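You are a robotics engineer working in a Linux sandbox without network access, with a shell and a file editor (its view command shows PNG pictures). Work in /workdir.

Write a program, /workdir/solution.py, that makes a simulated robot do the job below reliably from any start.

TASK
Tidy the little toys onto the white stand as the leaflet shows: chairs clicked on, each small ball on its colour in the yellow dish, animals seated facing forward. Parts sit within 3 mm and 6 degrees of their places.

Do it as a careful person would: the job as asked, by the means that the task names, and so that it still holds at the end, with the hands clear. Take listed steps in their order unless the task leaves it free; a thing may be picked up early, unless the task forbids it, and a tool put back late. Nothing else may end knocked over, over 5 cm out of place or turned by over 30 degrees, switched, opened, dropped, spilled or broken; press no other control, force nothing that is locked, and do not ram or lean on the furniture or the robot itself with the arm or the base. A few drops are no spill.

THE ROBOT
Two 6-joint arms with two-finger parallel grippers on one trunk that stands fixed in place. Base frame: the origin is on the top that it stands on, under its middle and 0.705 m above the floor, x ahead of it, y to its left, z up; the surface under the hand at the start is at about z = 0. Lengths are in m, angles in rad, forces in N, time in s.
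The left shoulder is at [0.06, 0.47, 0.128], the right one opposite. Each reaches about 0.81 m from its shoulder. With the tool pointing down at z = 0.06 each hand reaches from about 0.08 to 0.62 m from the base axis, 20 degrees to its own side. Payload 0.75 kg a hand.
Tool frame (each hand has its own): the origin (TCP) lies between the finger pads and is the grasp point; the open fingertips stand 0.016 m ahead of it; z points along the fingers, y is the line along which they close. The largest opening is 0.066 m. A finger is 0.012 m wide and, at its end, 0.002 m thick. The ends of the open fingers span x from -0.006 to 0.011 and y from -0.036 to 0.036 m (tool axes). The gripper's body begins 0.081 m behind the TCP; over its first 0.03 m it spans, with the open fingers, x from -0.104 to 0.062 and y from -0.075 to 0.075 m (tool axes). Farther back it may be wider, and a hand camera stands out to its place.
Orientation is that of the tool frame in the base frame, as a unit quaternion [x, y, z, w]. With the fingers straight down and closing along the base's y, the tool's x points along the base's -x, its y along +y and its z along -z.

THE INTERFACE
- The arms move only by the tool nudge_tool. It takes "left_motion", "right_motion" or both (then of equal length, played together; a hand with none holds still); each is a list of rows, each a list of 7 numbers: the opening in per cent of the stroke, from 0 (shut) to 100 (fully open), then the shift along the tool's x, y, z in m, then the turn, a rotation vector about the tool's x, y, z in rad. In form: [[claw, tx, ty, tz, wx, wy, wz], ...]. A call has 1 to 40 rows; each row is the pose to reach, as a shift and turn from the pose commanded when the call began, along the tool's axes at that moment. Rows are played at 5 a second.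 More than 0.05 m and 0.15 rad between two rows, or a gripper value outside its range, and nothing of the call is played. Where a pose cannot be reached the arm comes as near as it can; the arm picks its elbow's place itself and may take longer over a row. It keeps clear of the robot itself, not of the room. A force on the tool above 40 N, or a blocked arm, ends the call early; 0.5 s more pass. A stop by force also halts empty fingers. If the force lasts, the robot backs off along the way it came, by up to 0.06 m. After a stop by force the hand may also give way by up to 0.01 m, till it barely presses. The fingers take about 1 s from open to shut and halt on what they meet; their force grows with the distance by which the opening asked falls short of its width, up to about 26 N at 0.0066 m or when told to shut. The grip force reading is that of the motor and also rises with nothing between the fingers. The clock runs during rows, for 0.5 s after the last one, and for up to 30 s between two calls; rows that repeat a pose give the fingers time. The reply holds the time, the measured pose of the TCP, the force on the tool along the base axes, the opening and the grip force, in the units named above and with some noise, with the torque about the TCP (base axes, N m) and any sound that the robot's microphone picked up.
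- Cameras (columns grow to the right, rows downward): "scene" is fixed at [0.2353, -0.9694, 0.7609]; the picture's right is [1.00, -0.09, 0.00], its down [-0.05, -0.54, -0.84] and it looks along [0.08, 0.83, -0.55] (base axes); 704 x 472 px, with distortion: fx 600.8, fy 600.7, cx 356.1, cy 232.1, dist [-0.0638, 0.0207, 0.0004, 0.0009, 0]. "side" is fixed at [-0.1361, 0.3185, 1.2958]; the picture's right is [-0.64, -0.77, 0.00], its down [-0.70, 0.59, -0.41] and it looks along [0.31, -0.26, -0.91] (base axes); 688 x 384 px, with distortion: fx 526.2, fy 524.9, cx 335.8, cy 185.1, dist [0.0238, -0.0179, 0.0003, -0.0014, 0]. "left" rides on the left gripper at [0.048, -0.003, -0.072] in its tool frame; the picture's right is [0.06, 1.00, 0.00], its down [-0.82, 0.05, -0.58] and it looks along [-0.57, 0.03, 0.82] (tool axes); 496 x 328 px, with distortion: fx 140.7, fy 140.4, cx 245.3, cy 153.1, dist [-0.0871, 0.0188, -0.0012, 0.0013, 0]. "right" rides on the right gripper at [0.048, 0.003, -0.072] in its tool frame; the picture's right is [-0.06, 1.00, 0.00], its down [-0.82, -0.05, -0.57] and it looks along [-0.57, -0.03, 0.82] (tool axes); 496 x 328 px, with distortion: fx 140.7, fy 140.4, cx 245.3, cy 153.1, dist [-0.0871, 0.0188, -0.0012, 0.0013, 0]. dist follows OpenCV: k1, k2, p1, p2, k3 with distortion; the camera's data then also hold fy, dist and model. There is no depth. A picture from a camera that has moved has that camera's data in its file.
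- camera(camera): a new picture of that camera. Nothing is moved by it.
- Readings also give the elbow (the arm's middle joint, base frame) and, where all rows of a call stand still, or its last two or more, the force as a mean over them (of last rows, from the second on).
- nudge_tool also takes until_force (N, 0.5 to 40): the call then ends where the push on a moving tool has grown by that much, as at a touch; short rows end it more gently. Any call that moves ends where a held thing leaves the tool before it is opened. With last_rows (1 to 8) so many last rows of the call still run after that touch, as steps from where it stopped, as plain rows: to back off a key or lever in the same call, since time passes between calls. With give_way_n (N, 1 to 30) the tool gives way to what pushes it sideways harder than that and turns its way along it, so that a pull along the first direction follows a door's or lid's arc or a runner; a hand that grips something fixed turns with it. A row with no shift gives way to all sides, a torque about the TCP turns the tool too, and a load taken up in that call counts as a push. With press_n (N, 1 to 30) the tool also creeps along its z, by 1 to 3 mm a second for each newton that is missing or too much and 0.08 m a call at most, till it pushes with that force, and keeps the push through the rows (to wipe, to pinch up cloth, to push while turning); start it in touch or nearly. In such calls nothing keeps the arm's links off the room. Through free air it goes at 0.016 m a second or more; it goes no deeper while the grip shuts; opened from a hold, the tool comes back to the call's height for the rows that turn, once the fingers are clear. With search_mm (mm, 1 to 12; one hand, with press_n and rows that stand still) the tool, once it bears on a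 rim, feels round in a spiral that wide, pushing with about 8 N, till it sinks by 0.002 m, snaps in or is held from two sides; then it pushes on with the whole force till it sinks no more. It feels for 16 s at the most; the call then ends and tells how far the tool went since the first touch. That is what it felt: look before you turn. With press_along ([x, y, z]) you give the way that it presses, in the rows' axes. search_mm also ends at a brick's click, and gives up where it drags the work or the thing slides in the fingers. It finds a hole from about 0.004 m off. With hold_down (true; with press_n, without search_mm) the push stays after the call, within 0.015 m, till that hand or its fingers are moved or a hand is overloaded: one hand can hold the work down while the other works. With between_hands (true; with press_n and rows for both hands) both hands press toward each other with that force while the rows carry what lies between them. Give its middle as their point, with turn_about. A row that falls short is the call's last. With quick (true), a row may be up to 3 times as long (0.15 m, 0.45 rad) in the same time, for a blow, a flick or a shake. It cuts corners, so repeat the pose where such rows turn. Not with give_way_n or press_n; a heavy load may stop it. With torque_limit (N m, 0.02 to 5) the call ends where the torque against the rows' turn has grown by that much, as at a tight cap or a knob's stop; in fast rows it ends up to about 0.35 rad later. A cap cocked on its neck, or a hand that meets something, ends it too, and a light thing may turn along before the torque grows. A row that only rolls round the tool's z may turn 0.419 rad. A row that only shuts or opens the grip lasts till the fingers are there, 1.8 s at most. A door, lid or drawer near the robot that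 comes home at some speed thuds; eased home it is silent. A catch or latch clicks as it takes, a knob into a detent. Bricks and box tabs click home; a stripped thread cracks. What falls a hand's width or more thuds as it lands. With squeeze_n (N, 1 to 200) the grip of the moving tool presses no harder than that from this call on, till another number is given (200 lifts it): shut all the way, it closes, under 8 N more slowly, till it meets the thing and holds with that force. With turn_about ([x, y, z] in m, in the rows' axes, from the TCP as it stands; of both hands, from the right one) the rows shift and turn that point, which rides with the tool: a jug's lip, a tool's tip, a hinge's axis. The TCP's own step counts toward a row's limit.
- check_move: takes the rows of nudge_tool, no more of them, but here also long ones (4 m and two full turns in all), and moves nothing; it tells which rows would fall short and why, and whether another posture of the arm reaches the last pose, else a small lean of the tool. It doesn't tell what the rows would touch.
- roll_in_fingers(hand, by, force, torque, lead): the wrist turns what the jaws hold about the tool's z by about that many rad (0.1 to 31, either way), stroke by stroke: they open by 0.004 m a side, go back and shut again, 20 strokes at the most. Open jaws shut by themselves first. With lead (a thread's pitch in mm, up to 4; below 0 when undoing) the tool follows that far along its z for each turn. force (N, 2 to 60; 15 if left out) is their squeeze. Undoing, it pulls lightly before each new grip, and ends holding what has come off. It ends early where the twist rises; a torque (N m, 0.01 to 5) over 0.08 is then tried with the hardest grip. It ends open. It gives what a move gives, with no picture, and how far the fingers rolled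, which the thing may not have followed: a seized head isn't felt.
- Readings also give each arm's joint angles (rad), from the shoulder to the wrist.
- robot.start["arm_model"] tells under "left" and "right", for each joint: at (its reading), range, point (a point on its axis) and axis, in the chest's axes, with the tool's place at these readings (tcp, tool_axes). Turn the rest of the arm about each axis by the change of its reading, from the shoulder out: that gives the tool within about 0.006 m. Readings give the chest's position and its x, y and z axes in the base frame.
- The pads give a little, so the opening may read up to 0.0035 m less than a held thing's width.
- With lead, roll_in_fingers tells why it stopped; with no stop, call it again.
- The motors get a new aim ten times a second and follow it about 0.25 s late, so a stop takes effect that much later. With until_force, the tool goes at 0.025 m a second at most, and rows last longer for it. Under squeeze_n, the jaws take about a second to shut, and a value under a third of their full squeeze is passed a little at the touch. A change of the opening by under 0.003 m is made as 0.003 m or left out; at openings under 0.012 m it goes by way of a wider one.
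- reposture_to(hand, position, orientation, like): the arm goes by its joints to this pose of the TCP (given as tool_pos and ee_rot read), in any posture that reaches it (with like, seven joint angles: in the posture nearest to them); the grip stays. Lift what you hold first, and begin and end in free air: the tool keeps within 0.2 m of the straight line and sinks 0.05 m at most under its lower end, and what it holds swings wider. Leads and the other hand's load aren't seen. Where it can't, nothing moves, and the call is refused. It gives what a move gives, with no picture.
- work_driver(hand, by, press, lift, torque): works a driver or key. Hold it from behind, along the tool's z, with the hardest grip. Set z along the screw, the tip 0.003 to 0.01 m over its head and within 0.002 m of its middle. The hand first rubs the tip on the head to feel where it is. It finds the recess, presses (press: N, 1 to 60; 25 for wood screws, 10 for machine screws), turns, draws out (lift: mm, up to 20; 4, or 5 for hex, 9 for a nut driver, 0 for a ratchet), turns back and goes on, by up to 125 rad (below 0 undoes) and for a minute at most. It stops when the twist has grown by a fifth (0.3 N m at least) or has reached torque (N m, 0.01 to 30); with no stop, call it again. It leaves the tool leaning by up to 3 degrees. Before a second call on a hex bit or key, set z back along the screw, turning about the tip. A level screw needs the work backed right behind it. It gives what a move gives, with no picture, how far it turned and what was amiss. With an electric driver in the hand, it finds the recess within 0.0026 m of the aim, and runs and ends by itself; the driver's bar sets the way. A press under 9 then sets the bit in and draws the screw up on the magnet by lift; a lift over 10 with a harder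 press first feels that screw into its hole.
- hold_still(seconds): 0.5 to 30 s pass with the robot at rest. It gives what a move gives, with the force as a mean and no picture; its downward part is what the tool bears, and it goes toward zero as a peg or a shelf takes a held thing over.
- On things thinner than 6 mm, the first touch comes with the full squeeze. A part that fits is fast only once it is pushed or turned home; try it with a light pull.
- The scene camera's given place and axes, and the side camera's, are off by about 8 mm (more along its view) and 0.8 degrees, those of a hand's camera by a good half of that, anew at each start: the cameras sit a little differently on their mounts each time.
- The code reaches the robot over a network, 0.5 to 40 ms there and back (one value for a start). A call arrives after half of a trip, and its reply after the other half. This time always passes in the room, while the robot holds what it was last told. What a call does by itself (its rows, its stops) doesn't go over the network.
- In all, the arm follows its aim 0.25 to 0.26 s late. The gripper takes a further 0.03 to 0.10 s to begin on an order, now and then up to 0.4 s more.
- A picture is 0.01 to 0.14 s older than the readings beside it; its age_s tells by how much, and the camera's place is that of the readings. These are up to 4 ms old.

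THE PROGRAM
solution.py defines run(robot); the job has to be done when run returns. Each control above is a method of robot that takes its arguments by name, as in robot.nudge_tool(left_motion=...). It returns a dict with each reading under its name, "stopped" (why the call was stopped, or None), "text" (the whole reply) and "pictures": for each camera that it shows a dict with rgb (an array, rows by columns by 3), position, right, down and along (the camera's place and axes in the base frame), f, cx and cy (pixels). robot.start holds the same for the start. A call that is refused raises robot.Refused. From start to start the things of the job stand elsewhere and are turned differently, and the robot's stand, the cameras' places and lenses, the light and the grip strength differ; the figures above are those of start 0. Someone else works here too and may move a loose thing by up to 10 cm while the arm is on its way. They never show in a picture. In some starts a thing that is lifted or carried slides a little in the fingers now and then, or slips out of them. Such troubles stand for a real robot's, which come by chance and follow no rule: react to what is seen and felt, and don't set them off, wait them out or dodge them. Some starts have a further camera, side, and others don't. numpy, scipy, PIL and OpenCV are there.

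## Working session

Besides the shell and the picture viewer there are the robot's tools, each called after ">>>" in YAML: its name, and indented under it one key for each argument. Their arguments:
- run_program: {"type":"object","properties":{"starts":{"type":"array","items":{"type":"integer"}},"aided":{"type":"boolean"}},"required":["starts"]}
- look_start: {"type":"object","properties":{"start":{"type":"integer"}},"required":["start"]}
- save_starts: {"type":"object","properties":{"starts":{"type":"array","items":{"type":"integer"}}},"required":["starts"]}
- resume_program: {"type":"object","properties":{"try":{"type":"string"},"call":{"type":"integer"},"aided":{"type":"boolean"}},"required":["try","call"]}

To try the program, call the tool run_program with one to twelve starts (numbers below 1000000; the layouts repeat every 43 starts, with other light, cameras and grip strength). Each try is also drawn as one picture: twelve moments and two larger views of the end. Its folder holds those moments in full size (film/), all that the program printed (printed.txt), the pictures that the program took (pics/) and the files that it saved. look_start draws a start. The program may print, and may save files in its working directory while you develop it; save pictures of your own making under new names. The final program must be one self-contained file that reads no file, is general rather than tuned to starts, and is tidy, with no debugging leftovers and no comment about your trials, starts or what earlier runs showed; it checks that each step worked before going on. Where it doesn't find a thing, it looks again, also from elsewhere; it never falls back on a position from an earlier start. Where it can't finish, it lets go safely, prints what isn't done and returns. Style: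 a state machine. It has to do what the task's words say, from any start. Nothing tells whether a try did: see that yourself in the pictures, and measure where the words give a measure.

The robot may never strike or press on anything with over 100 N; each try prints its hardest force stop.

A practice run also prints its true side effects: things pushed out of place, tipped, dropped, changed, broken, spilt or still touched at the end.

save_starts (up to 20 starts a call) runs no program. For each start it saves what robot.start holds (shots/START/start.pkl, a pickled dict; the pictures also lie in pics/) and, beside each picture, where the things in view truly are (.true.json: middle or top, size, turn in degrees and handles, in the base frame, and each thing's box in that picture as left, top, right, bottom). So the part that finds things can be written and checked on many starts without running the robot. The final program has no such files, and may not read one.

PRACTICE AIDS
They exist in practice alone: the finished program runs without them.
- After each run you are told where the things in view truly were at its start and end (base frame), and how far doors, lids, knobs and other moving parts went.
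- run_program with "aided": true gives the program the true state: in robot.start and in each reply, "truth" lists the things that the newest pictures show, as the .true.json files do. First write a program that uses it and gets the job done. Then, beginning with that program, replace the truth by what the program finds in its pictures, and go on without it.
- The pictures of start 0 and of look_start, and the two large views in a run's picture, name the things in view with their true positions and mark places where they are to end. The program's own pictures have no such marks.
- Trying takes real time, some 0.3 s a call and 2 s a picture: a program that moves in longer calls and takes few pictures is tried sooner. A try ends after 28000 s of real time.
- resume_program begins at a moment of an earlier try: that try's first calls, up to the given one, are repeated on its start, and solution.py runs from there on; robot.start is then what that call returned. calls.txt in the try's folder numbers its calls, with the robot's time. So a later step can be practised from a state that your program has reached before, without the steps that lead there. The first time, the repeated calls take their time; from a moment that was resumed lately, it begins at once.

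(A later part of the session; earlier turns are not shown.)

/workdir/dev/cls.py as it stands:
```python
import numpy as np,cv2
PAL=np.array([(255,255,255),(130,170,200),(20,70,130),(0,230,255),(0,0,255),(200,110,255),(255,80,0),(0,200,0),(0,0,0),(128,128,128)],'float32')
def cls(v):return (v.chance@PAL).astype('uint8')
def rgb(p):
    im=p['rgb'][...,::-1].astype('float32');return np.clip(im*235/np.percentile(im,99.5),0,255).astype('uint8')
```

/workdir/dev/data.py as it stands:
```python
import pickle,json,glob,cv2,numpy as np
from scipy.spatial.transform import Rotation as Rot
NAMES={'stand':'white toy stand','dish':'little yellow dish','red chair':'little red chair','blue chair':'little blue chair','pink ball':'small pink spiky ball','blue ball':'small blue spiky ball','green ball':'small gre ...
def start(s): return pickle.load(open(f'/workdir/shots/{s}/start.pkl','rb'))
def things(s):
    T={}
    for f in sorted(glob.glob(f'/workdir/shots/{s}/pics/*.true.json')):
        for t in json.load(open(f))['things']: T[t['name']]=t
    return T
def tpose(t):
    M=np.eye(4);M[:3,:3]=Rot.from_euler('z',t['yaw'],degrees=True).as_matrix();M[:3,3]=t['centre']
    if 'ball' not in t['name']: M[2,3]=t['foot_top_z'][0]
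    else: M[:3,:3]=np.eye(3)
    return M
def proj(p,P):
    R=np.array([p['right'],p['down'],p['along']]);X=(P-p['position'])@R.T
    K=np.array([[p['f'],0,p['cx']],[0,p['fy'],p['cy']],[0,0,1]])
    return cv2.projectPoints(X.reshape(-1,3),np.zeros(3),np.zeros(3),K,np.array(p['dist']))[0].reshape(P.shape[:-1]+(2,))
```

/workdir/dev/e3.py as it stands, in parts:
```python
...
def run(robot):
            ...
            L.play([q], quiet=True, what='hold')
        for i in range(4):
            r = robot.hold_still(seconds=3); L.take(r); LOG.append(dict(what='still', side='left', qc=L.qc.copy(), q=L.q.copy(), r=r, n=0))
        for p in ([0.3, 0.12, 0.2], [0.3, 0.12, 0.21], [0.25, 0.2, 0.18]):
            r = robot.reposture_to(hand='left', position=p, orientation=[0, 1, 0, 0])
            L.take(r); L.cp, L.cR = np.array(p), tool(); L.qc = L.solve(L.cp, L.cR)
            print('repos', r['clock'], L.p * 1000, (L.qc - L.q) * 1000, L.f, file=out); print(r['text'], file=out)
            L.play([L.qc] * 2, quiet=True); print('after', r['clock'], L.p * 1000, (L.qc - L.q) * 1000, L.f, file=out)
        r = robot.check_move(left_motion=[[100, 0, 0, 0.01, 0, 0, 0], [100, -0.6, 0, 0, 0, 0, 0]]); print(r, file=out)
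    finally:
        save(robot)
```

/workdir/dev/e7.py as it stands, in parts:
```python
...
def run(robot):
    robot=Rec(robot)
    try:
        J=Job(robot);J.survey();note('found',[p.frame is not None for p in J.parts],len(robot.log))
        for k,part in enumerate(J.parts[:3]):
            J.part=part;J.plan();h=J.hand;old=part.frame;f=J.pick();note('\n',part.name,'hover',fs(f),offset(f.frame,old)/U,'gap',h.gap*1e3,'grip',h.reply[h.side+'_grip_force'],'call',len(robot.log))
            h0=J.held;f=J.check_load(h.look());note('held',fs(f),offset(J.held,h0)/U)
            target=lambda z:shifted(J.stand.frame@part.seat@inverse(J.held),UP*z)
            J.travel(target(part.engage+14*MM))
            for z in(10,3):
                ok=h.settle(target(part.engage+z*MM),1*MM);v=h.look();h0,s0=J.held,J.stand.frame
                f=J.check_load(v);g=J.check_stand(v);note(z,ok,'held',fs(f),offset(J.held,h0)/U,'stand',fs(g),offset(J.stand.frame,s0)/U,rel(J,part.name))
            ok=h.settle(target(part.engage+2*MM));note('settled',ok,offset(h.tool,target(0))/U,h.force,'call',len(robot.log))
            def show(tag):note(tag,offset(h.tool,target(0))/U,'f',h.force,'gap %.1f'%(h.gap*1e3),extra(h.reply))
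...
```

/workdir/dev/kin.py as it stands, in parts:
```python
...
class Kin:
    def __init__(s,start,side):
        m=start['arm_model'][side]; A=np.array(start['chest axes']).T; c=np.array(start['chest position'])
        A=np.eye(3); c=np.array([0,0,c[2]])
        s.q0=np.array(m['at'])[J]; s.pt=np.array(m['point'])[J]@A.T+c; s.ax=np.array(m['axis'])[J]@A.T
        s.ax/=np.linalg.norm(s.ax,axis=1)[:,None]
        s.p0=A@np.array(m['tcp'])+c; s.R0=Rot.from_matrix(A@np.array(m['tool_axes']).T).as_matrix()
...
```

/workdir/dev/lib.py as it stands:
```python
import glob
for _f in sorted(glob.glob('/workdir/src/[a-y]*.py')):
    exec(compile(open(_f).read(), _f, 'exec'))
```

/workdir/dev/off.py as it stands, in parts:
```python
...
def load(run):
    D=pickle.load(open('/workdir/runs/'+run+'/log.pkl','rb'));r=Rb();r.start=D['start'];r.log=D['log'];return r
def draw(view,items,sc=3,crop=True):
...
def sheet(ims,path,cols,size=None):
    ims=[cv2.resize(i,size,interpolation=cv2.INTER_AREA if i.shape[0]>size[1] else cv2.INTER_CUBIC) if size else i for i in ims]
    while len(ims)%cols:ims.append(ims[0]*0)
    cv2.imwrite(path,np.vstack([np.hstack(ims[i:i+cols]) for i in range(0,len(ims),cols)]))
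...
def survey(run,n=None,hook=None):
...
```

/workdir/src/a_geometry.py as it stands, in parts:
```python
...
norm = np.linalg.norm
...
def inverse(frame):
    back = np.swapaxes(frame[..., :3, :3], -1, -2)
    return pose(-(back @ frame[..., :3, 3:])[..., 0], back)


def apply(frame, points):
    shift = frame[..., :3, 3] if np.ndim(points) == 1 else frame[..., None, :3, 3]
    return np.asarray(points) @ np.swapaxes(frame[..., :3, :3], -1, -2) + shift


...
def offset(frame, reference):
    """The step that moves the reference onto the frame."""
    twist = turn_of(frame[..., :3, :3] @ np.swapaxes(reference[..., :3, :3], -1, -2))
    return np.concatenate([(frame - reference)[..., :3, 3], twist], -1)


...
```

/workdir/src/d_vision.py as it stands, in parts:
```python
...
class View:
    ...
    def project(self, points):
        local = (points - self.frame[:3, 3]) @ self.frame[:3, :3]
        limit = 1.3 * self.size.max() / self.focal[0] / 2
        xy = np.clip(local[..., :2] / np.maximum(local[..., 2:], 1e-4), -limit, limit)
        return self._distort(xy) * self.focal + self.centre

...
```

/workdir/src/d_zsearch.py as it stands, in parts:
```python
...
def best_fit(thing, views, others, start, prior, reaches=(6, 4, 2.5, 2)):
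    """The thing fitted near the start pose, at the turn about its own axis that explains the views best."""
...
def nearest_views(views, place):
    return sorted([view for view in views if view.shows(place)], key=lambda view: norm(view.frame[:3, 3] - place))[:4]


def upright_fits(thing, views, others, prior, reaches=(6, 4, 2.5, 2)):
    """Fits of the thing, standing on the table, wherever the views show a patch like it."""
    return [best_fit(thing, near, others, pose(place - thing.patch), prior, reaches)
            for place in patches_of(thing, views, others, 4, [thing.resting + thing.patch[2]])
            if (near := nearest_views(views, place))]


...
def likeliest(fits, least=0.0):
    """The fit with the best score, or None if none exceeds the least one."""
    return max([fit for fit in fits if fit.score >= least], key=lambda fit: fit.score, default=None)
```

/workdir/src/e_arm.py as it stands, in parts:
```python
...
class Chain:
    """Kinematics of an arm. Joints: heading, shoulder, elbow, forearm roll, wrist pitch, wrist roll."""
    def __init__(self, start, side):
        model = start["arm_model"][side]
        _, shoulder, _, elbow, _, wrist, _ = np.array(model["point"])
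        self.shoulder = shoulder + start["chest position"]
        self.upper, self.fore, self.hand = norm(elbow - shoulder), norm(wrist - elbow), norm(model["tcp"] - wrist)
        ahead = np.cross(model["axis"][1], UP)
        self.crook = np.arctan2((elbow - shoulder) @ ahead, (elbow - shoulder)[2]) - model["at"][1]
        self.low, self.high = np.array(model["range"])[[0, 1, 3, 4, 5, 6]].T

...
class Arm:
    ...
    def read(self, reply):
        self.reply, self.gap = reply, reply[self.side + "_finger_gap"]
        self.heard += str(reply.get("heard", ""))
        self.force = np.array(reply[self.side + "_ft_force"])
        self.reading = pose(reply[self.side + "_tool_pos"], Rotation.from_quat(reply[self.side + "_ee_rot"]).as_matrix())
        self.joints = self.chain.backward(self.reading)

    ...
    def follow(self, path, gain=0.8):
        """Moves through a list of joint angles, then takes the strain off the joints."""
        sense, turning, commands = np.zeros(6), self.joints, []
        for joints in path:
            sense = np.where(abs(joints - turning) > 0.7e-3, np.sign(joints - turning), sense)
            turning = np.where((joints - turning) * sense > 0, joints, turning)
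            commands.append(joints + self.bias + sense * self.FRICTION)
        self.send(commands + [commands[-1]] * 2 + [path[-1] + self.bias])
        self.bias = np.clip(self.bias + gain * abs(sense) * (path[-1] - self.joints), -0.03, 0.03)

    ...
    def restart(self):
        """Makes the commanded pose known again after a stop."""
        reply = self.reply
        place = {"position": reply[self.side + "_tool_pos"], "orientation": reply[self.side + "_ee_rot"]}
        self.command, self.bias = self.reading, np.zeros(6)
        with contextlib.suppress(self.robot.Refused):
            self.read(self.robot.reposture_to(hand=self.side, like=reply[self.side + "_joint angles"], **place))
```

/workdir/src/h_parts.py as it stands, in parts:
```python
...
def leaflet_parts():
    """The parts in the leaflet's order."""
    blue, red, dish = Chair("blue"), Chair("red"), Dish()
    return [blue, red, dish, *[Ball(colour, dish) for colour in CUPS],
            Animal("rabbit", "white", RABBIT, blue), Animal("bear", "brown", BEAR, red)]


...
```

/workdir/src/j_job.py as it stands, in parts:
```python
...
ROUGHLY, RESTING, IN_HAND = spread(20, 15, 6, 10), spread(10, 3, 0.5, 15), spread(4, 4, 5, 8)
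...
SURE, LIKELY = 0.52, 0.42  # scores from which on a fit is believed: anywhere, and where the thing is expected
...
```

```bash
cd /workdir && cat > t.py <<'E'
import sys;sys.path.insert(0,'dev')
from off import *
for run in ['018_start1','018_start2']:
    r,H,cal,stand,V,T=survey(run);C=cal.stand@inverse(data.tpose(T['white toy stand']))
    things=[(stand.shape,stand.frame)];ims=[]
    for p in sorted(leaflet_parts(),key=lambda p:-p.width):
        tp=C@data.tpose(T[data.NAMES[p.name]])
        fits=upright_fits(p,V,things,RESTING)
        print(run,p.name,'true',tp[:3,3]*1e3,[(round(f.score,2),round(f.support,2),list((offset(f.frame,tp)/U)[[0,1,2,5]].round())) for f in fits])
        if p.name in('bear','rabbit'):
            near=nearest_views(V,apply(tp,p.patch));f=best_fit(p,near,things,tp,RESTING);print('   from truth',f.score,f.support,offset(f.frame,tp)/U,[round(norm(v.frame[:3,3]-tp[:3,3]),2) for v in near])
            for v in near:
                ims.append(draw(v,[(p.shape,f.frame)]+things,4))
                o=v.project(apply(tp,p.patch)[None])[0];ims.append(cv2.getRectSubPix(cls(v),(60,60),(float(o[0]),float(o[1]))))
        f=likeliest(fits,SURE)
        if f:things.append((p.shape,f.frame))
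    sheet(ims,'v/%s.png'%run,8,(200,200))
E
python t.py
```

```text
018_start1 dish true [283.8 377.9   5. ] [(np.float64(0.79), np.float64(0.91), [np.float64(1.0), np.float64(0.0), np.float64(-0.0), np.float64(-0.0)]), (np.float64(0.14), np.float64(0.26), [np.float64(258.0), np.float64(-747.0), np.float64(-3.0), np.float64(122.0)]), (np.float64(0.05), np.float64(0.23), [np.float64(425.0), np.float64(-545.0), np.float64(-2.0), np.float64(-121.0)])]
018_start1 blue chair true [240.1 247.8   5. ] [(np.float64(0.87), np.float64(0.9), [np.float64(0.0), np.float64(1.0), np.float64(1.0), np.float64(-1.0)]), (np.float64(0.44), np.float64(0.45), [np.float64(47.0), np.float64(-616.0), np.float64(-4.0), np.float64(115.0)]), (np.float64(0.3), np.float64(0.28), [np.float64(92.0), np.float64(-263.0), np.float64(0.0), np.float64(8.0)]), (np.float64(0.28), np.float64(0.48), [np.float64(82.0), np.float64(-738.0), np.float64(0.0), np.float64(165.0)])]
018_start1 red chair true [328.1 248.    5. ] [(np.float64(0.86), np.float64(0.9), [np.float64(1.0), np.float64(0.0), np.float64(2.0), np.float64(-0.0)]), (np.float64(0.24), np.float64(0.41), [np.float64(14.0), np.float64(-685.0), np.float64(-1.0), np.float64(50.0)]), (np.float64(0.16), np.float64(0.4), [np.float64(146.0), np.float64(-546.0), np.float64(-8.0), np.float64(125.0)]), (np.float64(0.19), np.float64(0.4), [np.float64(373.0), np.float64(204.0), np.float64(7.0), np.float64(62.0)])]
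018_start1 blue ball true [333.7 -13.   24. ] [(np.float64(0.86), np.float64(0.86), [np.float64(-1.0), np.float64(-1.0), np.float64(1.0), np.float64(-0.0)]), (np.float64(0.37), np.float64(0.34), [np.float64(-52.0), np.float64(-341.0), np.float64(-4.0), np.float64(-0.0)]), (np.float64(0.36), np.float64(0.37), [np.float64(-23.0), np.float64(-474.0), np.float64(-2.0), np.float64(-0.0)]), (np.float64(0.3), np.float64(0.4), [np.float64(218.0), np.float64(552.0), np.float64(3.0), np.float64(-0.0)])]
018_start1 pink ball true [ 218.2 -176.3   29. ] [(np.float64(0.78), np.float64(0.8), [np.float64(-2.0), np.float64(-0.0), np.float64(-0.0), np.float64(-0.0)]), (np.float64(0.12), np.float64(0.44), [np.float64(111.0), np.float64(-258.0), np.float64(-6.0), np.float64(-0.0)]), (np.float64(0.08), np.float64(0.38), [np.float64(418.0), np.float64(183.0), np.float64(-4.0), np.float64(-0.0)]), (np.float64(0.07), np.float64(0.49), [np.float64(392.0), np.float64(11.0), np.float64(-1.0), np.float64(-0.0)])]
018_start1 green ball true [ 355.1 -138.9   30. ] [(np.float64(0.85), np.float64(0.91), [np.float64(-2.0), np.float64(-1.0), np.float64(-0.0), np.float64(-0.0)]), (np.float64(0.34), np.float64(0.34), [np.float64(6.0), np.float64(-158.0), np.float64(-8.0), np.float64(-0.0)]), (np.float64(0.34), np.float64(0.47), [np.float64(-48.0), np.float64(-456.0), np.float64(-4.0), np.float64(-0.0)]), (np.float64(0.08), np.float64(0.27), [np.float64(79.0), np.float64(-484.0), np.float64(-2.0), np.float64(-0.0)])]
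018_start1 rabbit true [ 470.  -125.6    5. ] [(np.float64(0.56), np.float64(0.79), [np.float64(-1.0), np.float64(-2.0), np.float64(1.0), np.float64(0.0)]), (np.float64(0.16), np.float64(0.23), [np.float64(-329.0), np.float64(-335.0), np.float64(-3.0), np.float64(141.0)]), (np.float64(0.18), np.float64(0.34), [np.float64(192.0), np.float64(425.0), np.float64(2.0), np.float64(96.0)]), (np.float64(0.17), np.float64(0.27), [np.float64(141.0), np.float64(-104.0), np.float64(-5.0), np.float64(-82.0)])]
   from truth 0.5277304394480977 0.7919588109742073 [-1.3 -1.8  0.5  0.1 -0.2  0.5] [np.float64(0.31), np.float64(0.35), np.float64(0.38), np.float64(0.38)]
018_start1 bear true [ 489.2 -206.6    5. ] [(np.float64(0.43), np.float64(0.75), [np.float64(-0.0), np.float64(-3.0), np.float64(-1.0), np.float64(-1.0)]), (np.float64(0.15), np.float64(0.33), [np.float64(-20.0), np.float64(-100.0), np.float64(-3.0), np.float64(-18.0)]), (np.float64(0.2), np.float64(0.39), [np.float64(27.0), np.float64(-66.0), np.float64(1.0), np.float64(118.0)]), (np.float64(0.18), np.float64(0.44), [np.float64(114.0), np.float64(542.0), np.float64(-8.0), np.float64(33.0)])]
   from truth 0.44653585880547325 0.7441048852570984 [-0.3 -3.3 -0.8  0.2  0.  -1.2] [np.float64(0.32), np.float64(0.39), np.float64(0.46), np.float64(0.52)]
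018_start2 dish true [274.5 376.7   5. ] [(np.float64(0.72), np.float64(0.85), [np.float64(2.0), np.float64(-0.0), np.float64(1.0), np.float64(-0.0)]), (np.float64(0.18), np.float64(0.31), [np.float64(258.0), np.float64(-735.0), np.float64(1.0), np.float64(-113.0)]), (np.float64(0.08), np.float64(0.3), [np.float64(360.0), np.float64(-562.0), np.float64(-3.0), np.float64(-97.0)])]
018_start2 blue chair true [232.  246.2   5. ] [(np.float64(0.85), np.float64(0.88), [np.float64(1.0), np.float64(-0.0), np.float64(1.0), np.float64(-0.0)]), (np.float64(0.42), np.float64(0.53), [np.float64(53.0), np.float64(-614.0), np.float64(-2.0), np.float64(79.0)]), (np.float64(0.33), np.float64(0.32), [np.float64(25.0), np.float64(-463.0), np.float64(2.0), np.float64(148.0)]), (np.float64(0.31), np.float64(0.47), [np.float64(299.0), np.float64(268.0), np.float64(-2.0), np.float64(88.0)])]
018_start2 red chair true [320.  247.2   5. ] [(np.float64(0.85), np.float64(0.87), [np.float64(1.0), np.float64(-1.0), np.float64(2.0), np.float64(-0.0)]), (np.float64(0.23), np.float64(0.37), [np.float64(22.0), np.float64(-693.0), np.float64(-4.0), np.float64(89.0)]), (np.float64(0.17), np.float64(0.37), [np.float64(153.0), np.float64(-550.0), np.float64(-9.0), np.float64(121.0)]), (np.float64(0.13), np.float64(0.44), [np.float64(356.0), np.float64(223.0), np.float64(-2.0), np.float64(29.0)])]
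018_start2 blue ball true [ 259.2 -208.5   29. ] [(np.float64(0.8), np.float64(0.79), [np.float64(-2.0), np.float64(-1.0), np.float64(-0.0), np.float64(-1.0)]), (np.float64(0.39), np.float64(0.38), [np.float64(23.0), np.float64(-145.0), np.float64(-7.0), np.float64(-1.0)]), (np.float64(0.31), np.float64(0.36), [np.float64(52.0), np.float64(-280.0), np.float64(-6.0), np.float64(-1.0)]), (np.float64(0.33), np.float64(0.42), [np.float64(372.0), np.float64(836.0), np.float64(-2.0), np.float64(-1.0)])]
018_start2 pink ball true [222.  -17.9  24. ] [(np.float64(0.8), np.float64(0.82), [np.float64(-0.0), np.float64(-0.0), np.float64(1.0), np.float64(-1.0)]), (np.float64(0.2), np.float64(0.49), [np.float64(492.0), np.float64(609.0), np.float64(3.0), np.float64(-1.0)]), (np.float64(0.09), np.float64(0.4), [np.float64(107.0), np.float64(-415.0), np.float64(-2.0), np.float64(-1.0)]), (np.float64(0.18), np.float64(0.37), [np.float64(457.0), np.float64(657.0), np.float64(5.0), np.float64(-1.0)])]
018_start2 green ball true [ 345.2 -127.5   30. ] [(np.float64(0.84), np.float64(0.88), [np.float64(-1.0), np.float64(-1.0), np.float64(0.0), np.float64(-1.0)]), (np.float64(0.4), np.float64(0.39), [np.float64(12.0), np.float64(-170.0), np.float64(-7.0), np.float64(-1.0)]), (np.float64(0.27), np.float64(0.41), [np.float64(-38.0), np.float64(-468.0), np.float64(-6.0), np.float64(-1.0)]), (np.float64(0.17), np.float64(0.38), [np.float64(263.0), np.float64(551.0), np.float64(-4.0), np.float64(-1.0)])]
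018_start2 rabbit true [ 460.2 -124.2    5. ] [(np.float64(0.52), np.float64(0.8), [np.float64(-1.0), np.float64(-3.0), np.float64(1.0), np.float64(-1.0)]), (np.float64(0.11), np.float64(0.23), [np.float64(-318.0), np.float64(-343.0), np.float64(-5.0), np.float64(104.0)]), (np.float64(0.21), np.float64(0.31), [np.float64(116.0), np.float64(-96.0), np.float64(-5.0), np.float64(168.0)]), (np.float64(0.17), np.float64(0.36), [np.float64(99.0), np.float64(286.0), np.float64(-5.0), np.float64(176.0)])]
   from truth 0.47394052967476075 0.8025572470717859 [-0.5 -3.3  0.8 -0.3 -0.1 -0.8] [np.float64(0.3), np.float64(0.37), np.float64(0.38), np.float64(0.41)]
018_start2 bear true [ 461.1 -200.2    5. ] [(np.float64(0.51), np.float64(0.78), [np.float64(-1.0), np.float64(-2.0), np.float64(1.0), np.float64(-1.0)]), (np.float64(0.18), np.float64(0.36), [np.float64(4.0), np.float64(-121.0), np.float64(-9.0), np.float64(-177.0)]), (np.float64(0.16), np.float64(0.33), [np.float64(64.0), np.float64(-99.0), np.float64(-9.0), np.float64(-130.0)]), (np.float64(0.17), np.float64(0.37), [np.float64(138.0), np.float64(512.0), np.float64(-1.0), np.float64(-67.0)])]
   from truth 0.49948834500821493 0.770531149950664 [-1.  -2.4  0.6  0.1  0.  -1. ] [np.float64(0.31), np.float64(0.37), np.float64(0.4), np.float64(0.46)]
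```

View /workdir/v/018_start1.png

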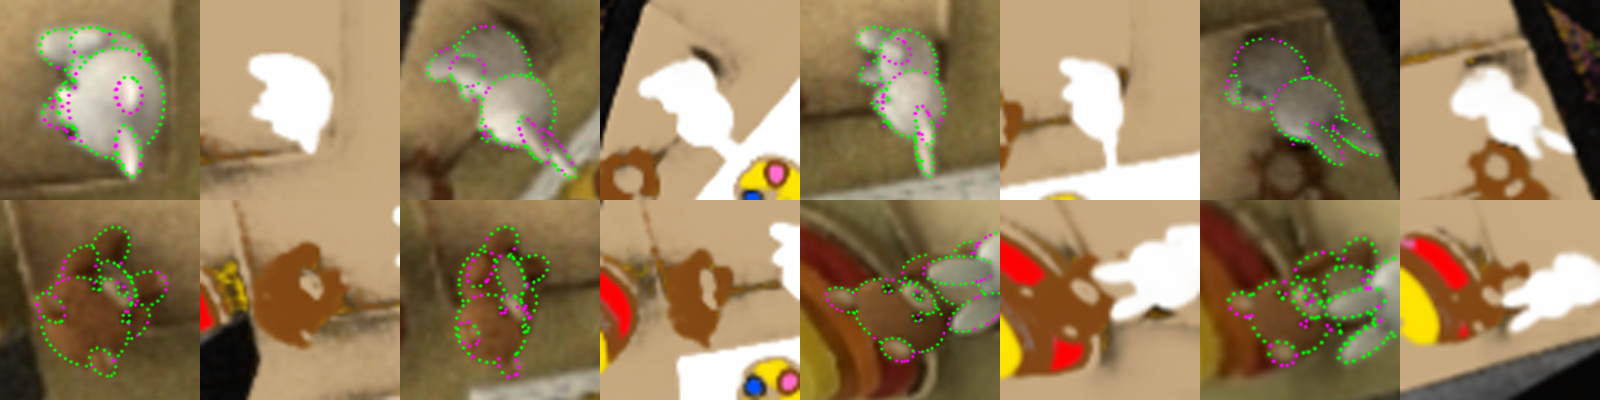

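```bash
cd /workdir && awk '/PLAN rabbit/{f=1} f' runs/018_start1/notes.txt | cut -c1-170 | head -90
```

```text
PLAN rabbit left call 242 t 492
   grip lean 36 head 140 stopover None
APPROACH rabbit right call 244 t 503
   fit rabbit sc 0.79 sup 0.87 n 89 [ 0.7  1.9  1.9 -0.6 -0.1 -1.4] 
   fit rabbit sc 0.76 sup 0.86 n 97 [ 0.1 -0.   0.1 -0.1 -0.1 -0. ] 
   fit rabbit sc 0.76 sup 0.83 n 115 [-0.2 -0.1 -0.2  0.   0.   0. ] 
   settle True 1 [-0.5 -0.7 -1.   0.1  0.1 -0.1]
GRASP rabbit right call 251 t 518
   gap 32.3
CARRY rabbit right call 253 t 524
   fit rabbit sc 0.34 sup 0.79 n 101 [ 1.6 -0.8  0.8 -0.1 -0.1  0.6] 
   to stopover [85.  0.  0.]
LOWER rabbit right call 256 t 535
   fit rabbit sc 0.48 sup 0.81 n 108 [-1.5  0.5  0.8 -0.  -0.1  1. ] EST [-155.7  209.    10.5   -0.5    0.7   94.7] TRUE [-156.4  211.4    7.6] yaw 95 tilt 1
   push from [ 1.1  0.7 12.2 -0.1 -0.2  0. ] to [-0.1  1.5  5.6  0.5  0.4 -0.2] f [1.5 2.6 2.7]
RELEASE rabbit right call 259 t 541
PLAN rabbit right call 262 t 546
   grip lean 12 head -140 stopover None
APPROACH rabbit left call 263 t 554
   fit rabbit sc 0.48 sup 0.85 n 93 [-1.5 -0.6 -2.4 -0.2 -0.3  0. ] 
   fit rabbit sc 0.48 sup 0.83 n 99 [ 0.1  0.3 -0.3 -0.  -0.1 -0.3] 
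   fit rabbit sc 0.49 sup 0.85 n 141 [ 0.2  0.   0.3  0.  -0.1  0.6] 
   settle True 1 [-0.4  0.4 -0.4  0.2  0.3 -0.3]
GRASP rabbit left call 270 t 567
   gap 32.7
CARRY rabbit left call 272 t 574
   fit rabbit sc 0.57 sup 0.89 n 137 [-1.1 -1.5 -0.1 -0.2  0.1 -0.5] 
LOWER rabbit left call 275 t 585
   fit rabbit sc 0.73 sup 0.82 n 98 [ 0.2 -0.1  0.  -0.  -0.2  0.4] EST [-39.2  28.6  74.9  -2.7  -0.   21.1] TRUE [-40.5  31.1  73.6] yaw 21 tilt 2
   call 280 HEARD None STOPPED stopped in row 10 (left hand): the force on the tool passed its limit at 40 N (the readings are from after the stop); the commanded pose is
RECOVER rabbit left call 280 t 598
CARRY rabbit left call 281 t 598
   fit rabbit sc 0.74 sup 0.77 n 84 [-1.8  1.5  0.1  1.8  2.  -0.9] 
LOWER rabbit left call 283 t 602
   fit rabbit sc 0.74 sup 0.80 n 112 [-0.2  0.   0.  -0.   0.1  0.4] EST [ 1.6  1.4 52.3  1.  -1.1  0.4] TRUE [-0.2 -0.2 50.6] yaw 0 tilt 1
   settle True 3 [ 0.1 -0.5  0.2 -0.2 -0.4 -0.1]
   fit rabbit sc 0.69 sup 0.72 n 87 [-0.1  0.2 -0.4  0.6  0.2  0.6] EST [-0.6  0.8  6.6 -0.2 -0.4  0.5] TRUE [-0.3  0.8  6.6] yaw 0 tilt 0
   settle False 8 [-0.  -0.4  0.3  0.4  0.3  0.2]
   fit rabbit sc 0.68 sup 0.73 n 89 [ 0.   0.2 -0.1  0.5  0.1  0.2] EST [ 0.2  1.4  2.8  0.5 -0.7  0.4] TRUE [-0.3  0.8  2.6] yaw -1 tilt 1
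   settle False 8 [ 0.4 -0.4 -0.1  0.1 -0.4 -0.1]
RELEASE rabbit left call 306 t 631
   fit rabbit sc 0.65 sup 0.88 n 74  EST [-0.3  1.1  0.   0.1 -0.1 -0.8] TRUE [-0.3  0.8 -0.4] yaw -1 tilt 0
FIND bear left call 310 t 637
   stand False [0. 0. 0. 0. 0. 0.]
   stand False [0. 0. 0. 0. 0. 0.]
   fit bear sc 0.56 sup 0.74 n 42 (array([ 484.4, -210.5,    0.2]), 0) 
   stand False [0. 0. 0. 0. 0. 0.]
   fit bear sc 0.46 sup 0.72 n 30 (array([ 482.6, -203.3,    4.5]), 0) 
   fit bear sc 0.56 sup 0.73 n 30 (array([ 484.5, -201.7,    1.1]), 0) 
   fit bear sc 0.50 sup 0.66 n 27 (array([ 444.4, -248. ,   63.6]), 92) 
   fit bear sc 0.44 sup 0.59 n 19 (array([ 488.4, -207. ,   62.8]), 81) 
   fit bear sc 0.44 sup 0.54 n 20 (array([ 464.8, -224.7,   24.9]), 13) 
FIND bear right call 361 t 744
   stand False [0. 0. 0. 0. 0. 0.]
   fit bear sc 0.52 sup 0.56 n 19 (array([ 463.6, -226.8,   43.5]), 123) 
   fit bear sc 0.51 sup 0.55 n 22 (array([ 470. , -212.3,   38.8]), 137) 
   fit bear sc 0.58 sup 0.67 n 26 (array([ 459. , -227.5,   44.5]), 123) 
   fit bear sc 0.53 sup 0.60 n 22 (array([ 460.9, -221. ,   45.7]), 136) 
   fit bear sc 0.48 sup 0.51 n 21 (array([ 517.4, -195. ,   12.1]), 73) 
   fit bear sc 0.52 sup 0.58 n 22 (array([ 456.8, -224. ,   49.3]), 137) 
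   stand False [0. 0. 0. 0. 0. 0.]
   fit bear sc 0.54 sup 0.58 n 43 (array([ 474.3, -220.4,   37.6]), 127) 
   fit bear sc 0.57 sup 0.66 n 42 (array([ 517.3, -193.4,    4.1]), 62) 
   fit bear sc 0.45 sup 0.54 n 31 (array([ 443., -227.,   49.]), 108) 
   fit bear sc 0.56 sup 0.65 n 43 (array([ 512.8, -195.3,    7.7]), 62) 
   fit bear sc 0.50 sup 0.56 n 31 (array([ 501.2, -188.9,   -1.5]), 38) 
   fit bear sc 0.48 sup 0.50 n 39 (array([ 523.1, -194.4,    7.7]), 75) 
FIND bear right call 414 t 888
   stand False [0. 0. 0. 0. 0. 0.]
   fit bear sc 0.43 sup 0.52 n 56 (array([ 541.8, -612.4,  104.3]), 116) 
   fit bear sc 0.43 sup 0.49 n 62 (array([ 546. , -616.8,  101.9]), 92) 
   fit bear sc 0.43 sup 0.55 n 72 (array([ 547.4, -636.5,   80.8]), 87) 
   fit bear sc 0.44 sup 0.53 n 67 (array([ 545.8, -632.1,   90.5]), 97) 
   fit bear sc 0.45 sup 0.54 n 62 (array([ 544.9, -622.1,  100.9]), 112) 
   fit bear sc 0.44 sup 0.53 n 62 (array([ 544.7, -626. ,   97.3]), 100) 
   fit bear sc 0.46 sup 0.57 n 67 (array([ 544.5, -619.2,  103.1]), 103) 
   fit bear sc 0.44 sup 0.53 n 65 (array([ 545.8, -629.2,   93.3]), 99) 
   fit bear sc 0.43 sup 0.55 n 66 (array([ 547.5, -636. ,   81.3]), 114) 
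   fit bear sc 0.45 sup 0.54 n 64 (array([ 546. , -631.5,   91.1]), 98) 
   stand False [0. 0. 0. 0. 0. 0.]
   stand False [0. 0. 0. 0. 0. 0.]
REVIEW bear right call 470 t 984
   call 473 HEARD None STOPPED stopped in row 26 (right hand): the force on the tool passed its limit at 40 N (the readings are from after the stop); the commanded pose i
RECOVER bear right call 473 t 997
REVIEW bear right call 475 t 1000
   fit blue ball sc 0.84 sup 0.84 n 77  EST [-0.1 -0.2  0.  -0.  -0.   0. ] TRUE [ 0.  -0.4  0.2]
   fit pink ball sc 0.76 sup 0.80 n 78  EST [-0.1  0.   0.1  0.  -0.  -0. ] TRUE [-0.1  0.1  0.2]
   fit green ball sc 0.85 sup 0.89 n 88  EST [ 0.3  0.1  0.1  0.  -0.  -0. ] TRUE [0.1 0.  0.2]
   fit rabbit sc 0.57 sup 0.86 n 305  EST [-0.1  0.8 -0.2 -0.2 -0.3 -0.9] TRUE [-0.3  0.8 -0.4] yaw -1 tilt 0
FINISH bear left call 483 t 1024
```

```bash
cd /workdir && grep -h "^END" runs/018_*/notes.txt; cat > t.py <<'E'
import sys;sys.path.insert(0,'dev')
from off import *
def show(run,a,b):
    r=load(run)
    for i in range(a-1,b):
        n,k,rep=r.log[i]
        if n=='camera':print(i+1,'camera');continue
        s='left' if 'left_motion' in k or k.get('hand')=='left' else 'right'
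        extra=[l for l in rep['text'].split('\n') if not l.split(':')[0].replace('left_','').replace('right_','') in('clock','tool_pos','ee_rot','ft_force','moment','finger_gap','grip_force','joint angles','elbow','chest position','chest axes') and 'joints allow' not in l]
        print(i+1,n,s,len(k.get(s+'_motion',[])),rep['clock'],rep[s+'_tool_pos'],rep[s+'_joint angles'],rep[s+'_elbow'],rep[s+'_ft_force'],'other',rep[('right' if s=='left' else 'left')+'_tool_pos'],extra)
show('018_start1',262,284);print();show('018_start1',466,476)
E
python t.py | cut -c1-600; grep -n -B8 -A3 "call 712" runs/018_start2/notes.txt | cut -c1-200
```

```text
END real 1329 s, cpu 85 s, clock 1236
END real 995 s, cpu 103 s, clock 1035
END real 1470 s, cpu 192 s, clock 1434
262 nudge_tool right 12 546.5 [0.0822, -0.0147, 0.1077] [1.314, 0.241, 0.0, 1.768, 0.607, 0.969, 1.609] [0.093, -0.3451, 0.4049] [0.3, 4.9, 0.3] other [0.2241, 0.4166, 0.2536] []
263 nudge_tool right 32 553.7 [0.2313, -0.4392, 0.2482] [0.278, -0.628, 0.0, 2.061, -0.087, 1.689, 0.227] [-0.0631, -0.505, 0.4059] [-1.5, -2.2, 0.0] other [0.2241, 0.4166, 0.2536] []
264 nudge_tool left 34 561.2 [0.086, 0.0073, 0.1131] [1.422, 0.37, 0.0, 1.464, 0.223, 1.274, 2.107] [0.084, 0.3079, 0.3862] [1.1, -7.1, 1.3] other [0.2317, -0.439, 0.2478] []
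265 camera
266 nudge_tool left 6 563.2 [0.0899, 0.0054, 0.0963] [1.41, 0.379, 0.0, 1.511, 0.241, 1.197, 2.08] [0.086, 0.306, 0.3852] [-0.6, 0.0, -0.6] other [0.2318, -0.439, 0.2477] []
267 camera
268 nudge_tool left 9 565.8 [0.0914, 0.0051, 0.0596] [1.408, 0.419, 0.0, 1.578, 0.255, 1.086, 2.054] [0.089, 0.2959, 0.378] [0.8, -4.2, -0.5] other [0.2317, -0.4388, 0.2478] []
269 camera
270 nudge_tool left 4 567.4 [0.0902, 0.0068, 0.0597] [1.408, 0.419, 0.0, 1.578, 0.257, 1.096, 2.054] [0.089, 0.2959, 0.378] [0.0, -2.1, -0.8] other [0.2317, -0.4388, 0.2477] []
271 nudge_tool left 7 569.7 [0.0902, 0.0069, 0.0597] [1.408, 0.419, 0.0, 1.578, 0.257, 1.096, 2.054] [0.089, 0.2959, 0.378] [0.5, -2.5, -0.1] other [0.2318, -0.4388, 0.2477] ['left_mean force: [0.39, -2.24, 0.1]', 'right_mean force: [-1.3, -0.56, 0.22]']
272 nudge_tool left 20 574.3 [0.0895, 0.0092, 0.1202] [1.408, 0.349, 0.0, 1.475, 0.241, 1.271, 2.089] [0.0861, 0.3141, 0.39] [0.3, -3.5, -0.2] other [0.2319, -0.4387, 0.2476] []
273 camera
274 nudge_tool left 40 582.0 [0.2635, 0.0953, 0.3011] [1.038, 0.476, 0.0, 0.646, 0.094, 2.194, 0.527] [0.1569, 0.3058, 0.3671] [3.5, -9.4, 6.4] other [0.232, -0.4387, 0.2475] ['left hand out of reach, approached as far as the arm can: row 33 (row 33: joint 5 at its end (1 is at the shoulder); short by 0.007 m and 0.052 rad)']
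275 nudge_tool left 14 585.4 [0.2711, 0.0999, 0.185] [1.012, 0.386, 0.0, 1.199, 0.091, 1.772, 0.487] [0.149, 0.3281, 0.3841] [-1.8, 3.1, -3.4] other [0.232, -0.4387, 0.2474] []
276 camera
277 nudge_tool left 19 590.1 [0.2768, 0.1151, 0.134] [0.995, 0.361, 0.0, 1.403, 0.059, 1.581, 0.452] [0.1479, 0.3339, 0.387] [1.6, -4.8, 1.1] other [0.2321, -0.4386, 0.2474] []
278 nudge_tool left 10 592.7 [0.2764, 0.1151, 0.134] [0.99, 0.367, 0.0, 1.398, 0.07, 1.592, 0.443] [0.15, 0.3341, 0.3869] [-4.2, -0.5, 4.6] other [0.2321, -0.4386, 0.2473] []
279 nudge_tool left 10 595.2 [0.2751, 0.1095, 0.1342] [0.991, 0.368, 0.0, 1.393, 0.087, 1.576, 0.433] [0.1499, 0.333, 0.386] [-4.8, -6.6, 15.5] other [0.2321, -0.4386, 0.2473] []
280 nudge_tool left 11 597.7 [0.2755, 0.1069, 0.134] [0.99, 0.374, 0.0, 1.388, 0.096, 1.573, 0.442] [0.151, 0.332, 0.3859] [0.9, -0.8, 0.7] other [0.2322, -0.4386, 0.2473] ['stops so far: 1, the hardest at 40 N', 'stopped in row 10 (left hand): the force on the tool passed its limit at 40 N (the readings are from after the stop); the commanded pose is now the measured one']
281 reposture_to left 0 598.4 [0.2755, 0.107, 0.134] [0.99, 0.374, 0.0, 1.388, 0.096, 1.573, 0.443] [0.151, 0.332, 0.3859] [-1.0, 0.9, 6.1] other [0.2322, -0.4386, 0.2473] ['stops so far: 1, the hardest at 40 N']
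282 camera
283 nudge_tool left 11 601.8 [0.3029, 0.1368, 0.1622] [0.92, 0.351, 0.0, 1.328, 0.045, 1.691, 0.031] [0.157, 0.3431, 0.3889] [-1.4, 1.9, -1.8] other [0.2322, -0.4386, 0.2473] ['stops so far: 1, the hardest at 40 N']
284 camera

466 camera
467 nudge_tool right 13 981.5 [0.6604, -0.7053, 0.3474] [-0.349, 1.218, 0.0, 0.428, -3.06, 1.428, 0.595] [0.3438, -0.5731, 0.176] [-19.8, 7.1, 2.3] other [0.2244, 0.417, 0.2529] ['right hand out of reach, approached as far as the arm can: row 2 (row 2: joint 2, 4 at its end (1 is at the shoulder); short by 0.021 m and 0.157 rad)', 'stops so far: 1, the hardest at 40 N']
468 nudge_tool right 36 982.3 [0.6596, -0.7047, 0.3507] [-0.349, 1.218, 0.0, 0.417, -3.06, 1.422, 0.595] [0.3438, -0.5731, 0.176] [-6.1, 2.5, 2.8] other [0.2245, 0.417, 0.2529] ['right hand out of reach, approached as far as the arm can: row 1 (row 1: joint 2, 4 at its end (1 is at the shoulder); short by 0.019 m and 0.14 rad)', 'stops so far: 1, the hardest at 40 N']
469 nudge_tool right 34 984.4 [0.6839, -0.7347, 0.2476] [-0.377, 0.916, 0.0, 1.187, -3.056, 1.292, 0.22] [0.3151, -0.5709, 0.2629] [13.4, -5.0, -6.3] other [0.2245, 0.417, 0.2529] ['right hand out of reach, approached as far as the arm can: row 8 (row 8: joint 4 at its end (1 is at the shoulder); short by 0.007 m and 0.052 rad)', 'stops so far: 1, the hardest at 40 N']
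470 camera
471 nudge_tool right 27 985.6 [0.6813, -0.7267, 0.2741] [-0.367, 0.916, 0.0, 1.136, -3.054, 1.33, 0.183] [0.3161, -0.5679, 0.2641] [-9.5, 3.5, 1.4] other [0.2245, 0.417, 0.2529] ['right hand out of reach, approached as far as the arm can: row 1 (row 1: joint 4 at its end (1 is at the shoulder); short by 0.008 m and 0.07 rad)', 'stops so far: 1, the hardest at 40 N']
472 nudge_tool right 25 991.4 [0.4247, -0.6484, 0.2586] [0.028, -0.051, 0.0, 2.033, -1.403, 1.278, 1.295] [0.1041, -0.469, 0.431] [8.5, 0.6, -0.4] other [0.2245, 0.417, 0.2529] ['stops so far: 1, the hardest at 40 N']
473 nudge_tool right 33 997.2 [0.2406, -0.4665, 0.0214] [0.208, -0.41, 0.0, 2.761, -0.279, 0.663, 0.293] [-0.0029, -0.4831, 0.4269] [-2.3, -2.2, 7.9] other [0.2245, 0.417, 0.2528] ["right hand out of reach, approached as far as the arm can: row 25 (row 25: the arm would meet the robot's body; short by 0.006 m and 0.0 rad)", 'stops so far: 2, the hardest at 40 N', 'stopped in row 26 (right hand): the force on the tool passed its limit at 40 N (the readings are from after the stop); the commanded pose is now the measured one']
474 reposture_to right 0 998.0 [0.2406, -0.4664, 0.0215] [0.209, -0.41, 0.0, 2.761, -0.279, 0.663, 0.295] [-0.0029, -0.4831, 0.4269] [-1.5, -0.2, 9.0] other [0.2245, 0.417, 0.2528] ['stops so far: 2, the hardest at 40 N']
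475 nudge_tool right 9 1000.4 [0.2378, -0.4704, 0.0606] [0.208, -0.555, 0.0, 2.686, -0.241, 0.887, 0.241] [-0.0449, -0.4919, 0.414] [-0.5, -1.6, -0.4] other [0.2245, 0.417, 0.2528] ['stops so far: 2, the hardest at 40 N']
476 nudge_tool right 14 1003.9 [0.237, -0.4384, 0.2423] [0.3, -0.586, 0.0, 2.058, -0.112, 1.688, 0.246] [-0.0509, -0.5038, 0.4111] [4.1, -1.0, 0.3] other [0.2245, 0.417, 0.2528] ['stops so far: 2, the hardest at 40 N']
435-   fit bear sc 0.42 sup 0.46 n 42 (array([ 539. , -624.7,  107.4]), 127) 
436-   fit bear sc 0.53 sup 0.72 n 153 (array([ 458.4, -201. ,    6.2]), 0) 
437-   fit bear sc 0.54 sup 0.74 n 159 (array([ 458.7, -200.7,    6.3]), 1) 
438-   fit bear sc 0.54 sup 0.74 n 161 (array([ 458.7, -200.8,    6.4]), 0) 
439-   fit bear sc 0.54 sup 0.74 n 161 (array([ 458.7, -200.7,    6.3]), 1) 
440-   fit bear sc 0.54 sup 0.73 n 160 (array([ 458.8, -200.7,    6.3]), 1) 
441-   fit bear sc 0.53 sup 0.74 n 158 (array([ 458.8, -200.7,    6.3]), 1) 
442-   fit bear sc 0.55 sup 0.73 n 160 (array([ 458.7, -200.9,    6.4]), 0) 
443:   call 712 HEARD None STOPPED stopped in row 7 (right hand): the force on the tool passed its limit at 47 N (the readings are from after the stop); the commanded pose is now the measured one
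444:RECOVER bear right call 712 t 1283
445-FIND bear right call 714 t 1286
446-   stand False [0. 0. 0. 0. 0. 0.]
447-   stand False [0. 0. 0. 0. 0. 0.]
```

View /workdir/runs/018_start1/film.png

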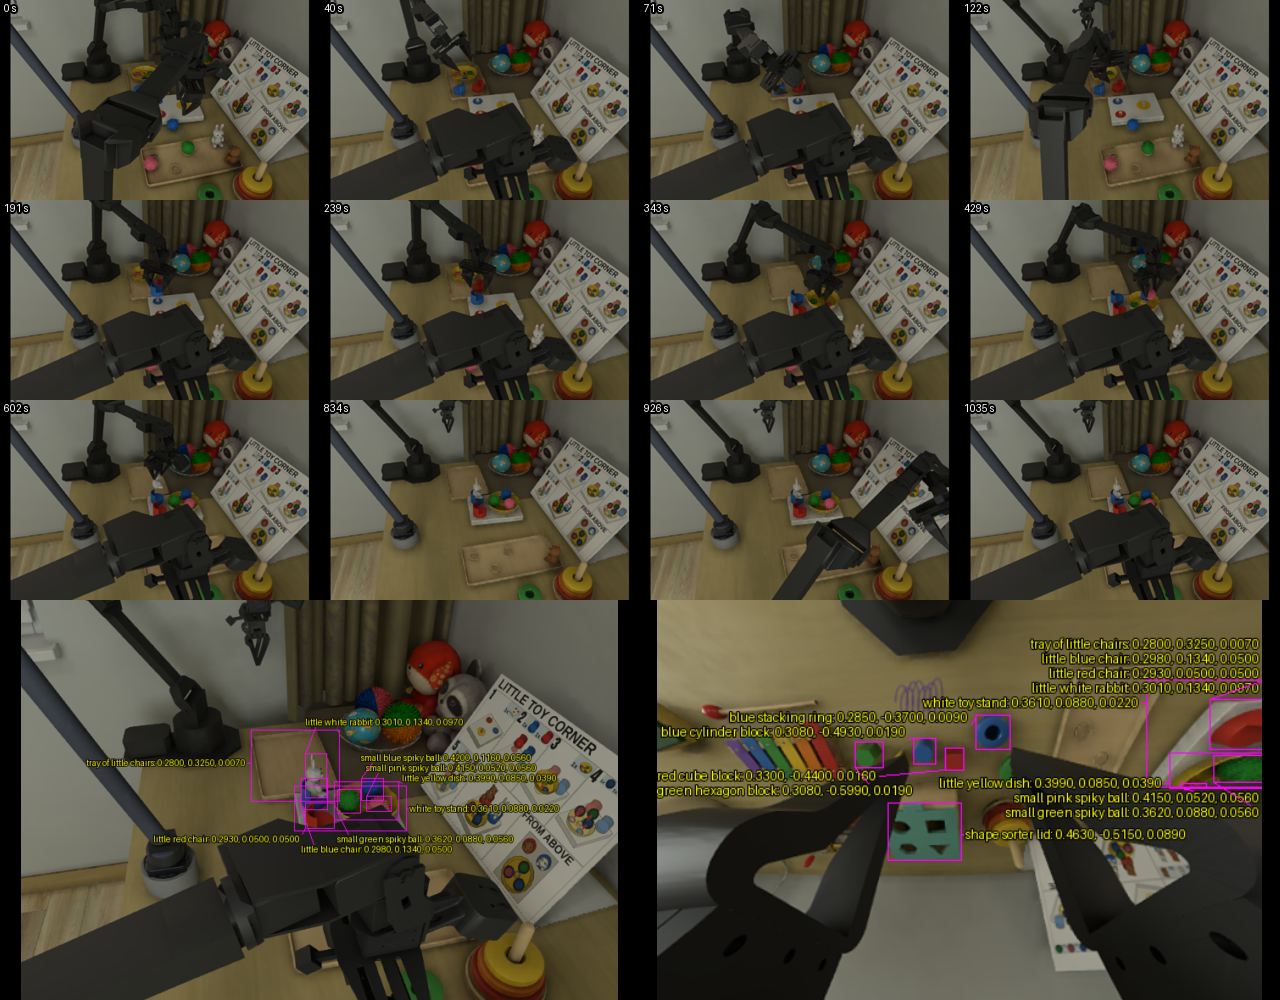

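```bash
cd /workdir && cat > t.py <<'E'
import sys;sys.path.insert(0,'dev')
from off import *
import glob,os
for run in ['014_start0','014_start25','018_start0','018_start1','018_start2']:
    r=load(run)
    for i,(n,k,rep) in enumerate(r.log):
        for l in rep['text'].split('\n'):
            if 'out of reach' in l:
                s='left' if 'left_motion' in k else 'right';print(run,i+1,len(k[s+'_motion']),rep[s+'_tool_pos'],l[54:200]);break
c=Chain(r.start,'left');print(c.low,c.high,c.crook);c=Chain(r.start,'right');print(c.low,c.high)
E
python t.py | head -40
```

```text
018_start1 274 40 [0.2635, 0.0953, 0.3011] an: row 33 (row 33: joint 5 at its end (1 is at the shoulder); short by 0.007 m and 0.052 rad)
018_start1 332 40 [0.1404, -0.569, 0.3588] can: row 29 (row 29: joint 5 at its end (1 is at the shoulder); short by 0.007 m and 0.087 rad)
018_start1 333 36 [0.1358, -0.57, 0.3569] can: row 2 (row 2: joint 5 at its end (1 is at the shoulder); short by 0.003 m and 0.052 rad)
018_start1 335 19 [0.1354, -0.5674, 0.36] can: row 2 (row 2: joint 5 at its end (1 is at the shoulder); short by 0.009 m and 0.14 rad)
018_start1 336 40 [0.1287, -0.5724, 0.3668] can: row 6 (row 6: joint 5 at its end (1 is at the shoulder); short by 0.003 m and 0.07 rad)
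018_start1 339 19 [0.113, -0.5384, 0.3396] can: row 17 (row 17: joint 5 at its end (1 is at the shoulder); short by 0.004 m and 0.052 rad)
018_start1 340 33 [0.113, -0.538, 0.3395] can: row 1 (row 1: joint 5 at its end (1 is at the shoulder); short by 0.005 m and 0.087 rad)
018_start1 342 40 [0.1132, -0.5379, 0.3393] can: row 1 (row 1: joint 5 at its end (1 is at the shoulder); short by 0.015 m and 0.122 rad)
018_start1 343 29 [0.112, -0.5395, 0.3347] can: row 5 (row 5: joint 5 at its end (1 is at the shoulder); short by 0.004 m and 0.087 rad)
018_start1 344 26 [0.1122, -0.5394, 0.3348] can: row 1 (row 1: joint 5 at its end (1 is at the shoulder); short by 0.004 m and 0.07 rad)
018_start1 346 34 [0.1129, -0.5469, 0.339] can: row 1 (row 1: joint 5 at its end (1 is at the shoulder); short by 0.02 m and 0.087 rad)
018_start1 347 29 [0.1114, -0.5487, 0.3365] can: row 3 (row 3: joint 5 at its end (1 is at the shoulder); short by 0.004 m and 0.105 rad)
018_start1 348 24 [0.1117, -0.5484, 0.3365] can: row 1 (row 1: joint 5 at its end (1 is at the shoulder); short by 0.004 m and 0.07 rad)
018_start1 350 35 [0.1132, -0.5519, 0.3376] can: row 1 (row 1: joint 5 at its end (1 is at the shoulder); short by 0.02 m and 0.105 rad)
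018_start1 355 30 [0.2119, -0.5492, 0.2211] can: row 13 (row 13: joint 6 at its end (1 is at the shoulder); short by 0.001 m and 0.052 rad)
018_start1 356 18 [0.2112, -0.5497, 0.2209] can: row 1 (row 1: joint 6 at its end (1 is at the shoulder); short by 0.001 m and 0.07 rad)
018_start1 358 40 [0.2551, -0.503, 0.2726] can: row 9 (row 9: joint 6 at its end (1 is at the shoulder); short by 0.002 m and 0.192 rad)
018_start1 359 40 [0.2025, -0.4899, 0.4022] can: row 15 (row 15: joint 5 at its end (1 is at the shoulder); short by 0.019 m and 0.0 rad)
018_start1 362 24 [0.1947, -0.4742, 0.3775] can: row 2 (row 2: joint 5 at its end (1 is at the shoulder); short by 0.012 m and 0.14 rad)
018_start1 377 22 [0.4999, -0.3128, 0.3354] can: row 14 (row 14: joint 5 at its end (1 is at the shoulder); short by 0.018 m and 0.017 rad)
018_start1 379 24 [0.4589, -0.4379, 0.3966] can: row 9 (row 9: joint 5 at its end (1 is at the shoulder); short by 0.011 m and 0.017 rad)
018_start1 381 37 [0.4294, -0.5556, 0.3946] can: row 3 (row 3: joint 5 at its end (1 is at the shoulder); short by 0.01 m and 0.017 rad)
018_start1 383 36 [0.3795, -0.6634, 0.3641] can: row 3 (row 3: joint 5 at its end (1 is at the shoulder); short by 0.011 m and 0.035 rad)
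018_start1 393 40 [0.2796, -0.9223, 0.3147] can: row 19 (row 19: the arm is stretched; short by 0.013 m and 0.035 rad)
018_start1 397 29 [-0.1154, -0.918, 0.3227] can: row 14 (row 14: joint 5 at its end (1 is at the shoulder); short by 0.009 m and 0.087 rad)
018_start1 398 32 [-0.117, -0.9203, 0.3164] can: row 1 (row 1: joint 5 at its end (1 is at the shoulder); short by 0.007 m and 0.087 rad)
018_start1 401 40 [0.0251, -1.0514, 0.0893] can: row 3 (row 3: joint 2 at its end (1 is at the shoulder); short by 0.043 m and 0.035 rad)
018_start1 404 19 [0.285, -0.3465, 0.1104] can: row 12 (row 12: the arm would meet the robot's body; short by 0.01 m and 0.0 rad)
018_start1 406 24 [0.2846, -0.3475, 0.109] can: row 1 (row 1: the arm would meet the robot's body; short by 0.046 m and 0.07 rad)
018_start1 408 40 [0.2845, -0.3476, 0.1088] can: row 1 (row 1: the arm would meet the robot's body; short by 0.029 m and 0.14 rad)
018_start1 409 17 [0.2845, -0.3477, 0.1086] can: row 1 (row 1: the arm would meet the robot's body; short by 0.011 m and 0.087 rad)
018_start1 412 33 [0.4867, -0.4311, 0.3128] can: row 5 (row 5: joint 5 at its end (1 is at the shoulder); short by 0.013 m and 0.105 rad)
018_start1 413 22 [0.4873, -0.4432, 0.3109] can: row 2 (row 2: joint 5 at its end (1 is at the shoulder); short by 0.009 m and 0.087 rad)
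018_start1 415 21 [0.4665, -0.4153, 0.329] can: row 2 (row 2: joint 5 at its end (1 is at the shoulder); short by 0.03 m and 0.07 rad)
018_start1 429 25 [0.5236, -0.3813, 0.3126] can: row 3 (row 3: joint 5 at its end (1 is at the shoulder); short by 0.024 m and 0.087 rad)
018_start1 431 32 [0.5305, -0.3809, 0.3168] can: row 1 (row 1: joint 5 at its end (1 is at the shoulder); short by 0.017 m and 0.087 rad)
018_start1 433 37 [0.5322, -0.3799, 0.3151] can: row 1 (row 1: joint 5 at its end (1 is at the shoulder); short by 0.032 m and 0.122 rad)
018_start1 435 28 [0.5328, -0.3798, 0.3142] can: row 1 (row 1: joint 5 at its end (1 is at the shoulder); short by 0.045 m and 0.14 rad)
018_start1 437 39 [0.523, -0.393, 0.329] can: row 2 (row 2: joint 5 at its end (1 is at the shoulder); short by 0.034 m and 0.14 rad)
018_start1 438 22 [0.5226, -0.3934, 0.3298] can: row 1 (row 1: joint 5 at its end (1 is at the shoulder); short by 0.006 m and 0.07 rad)
```

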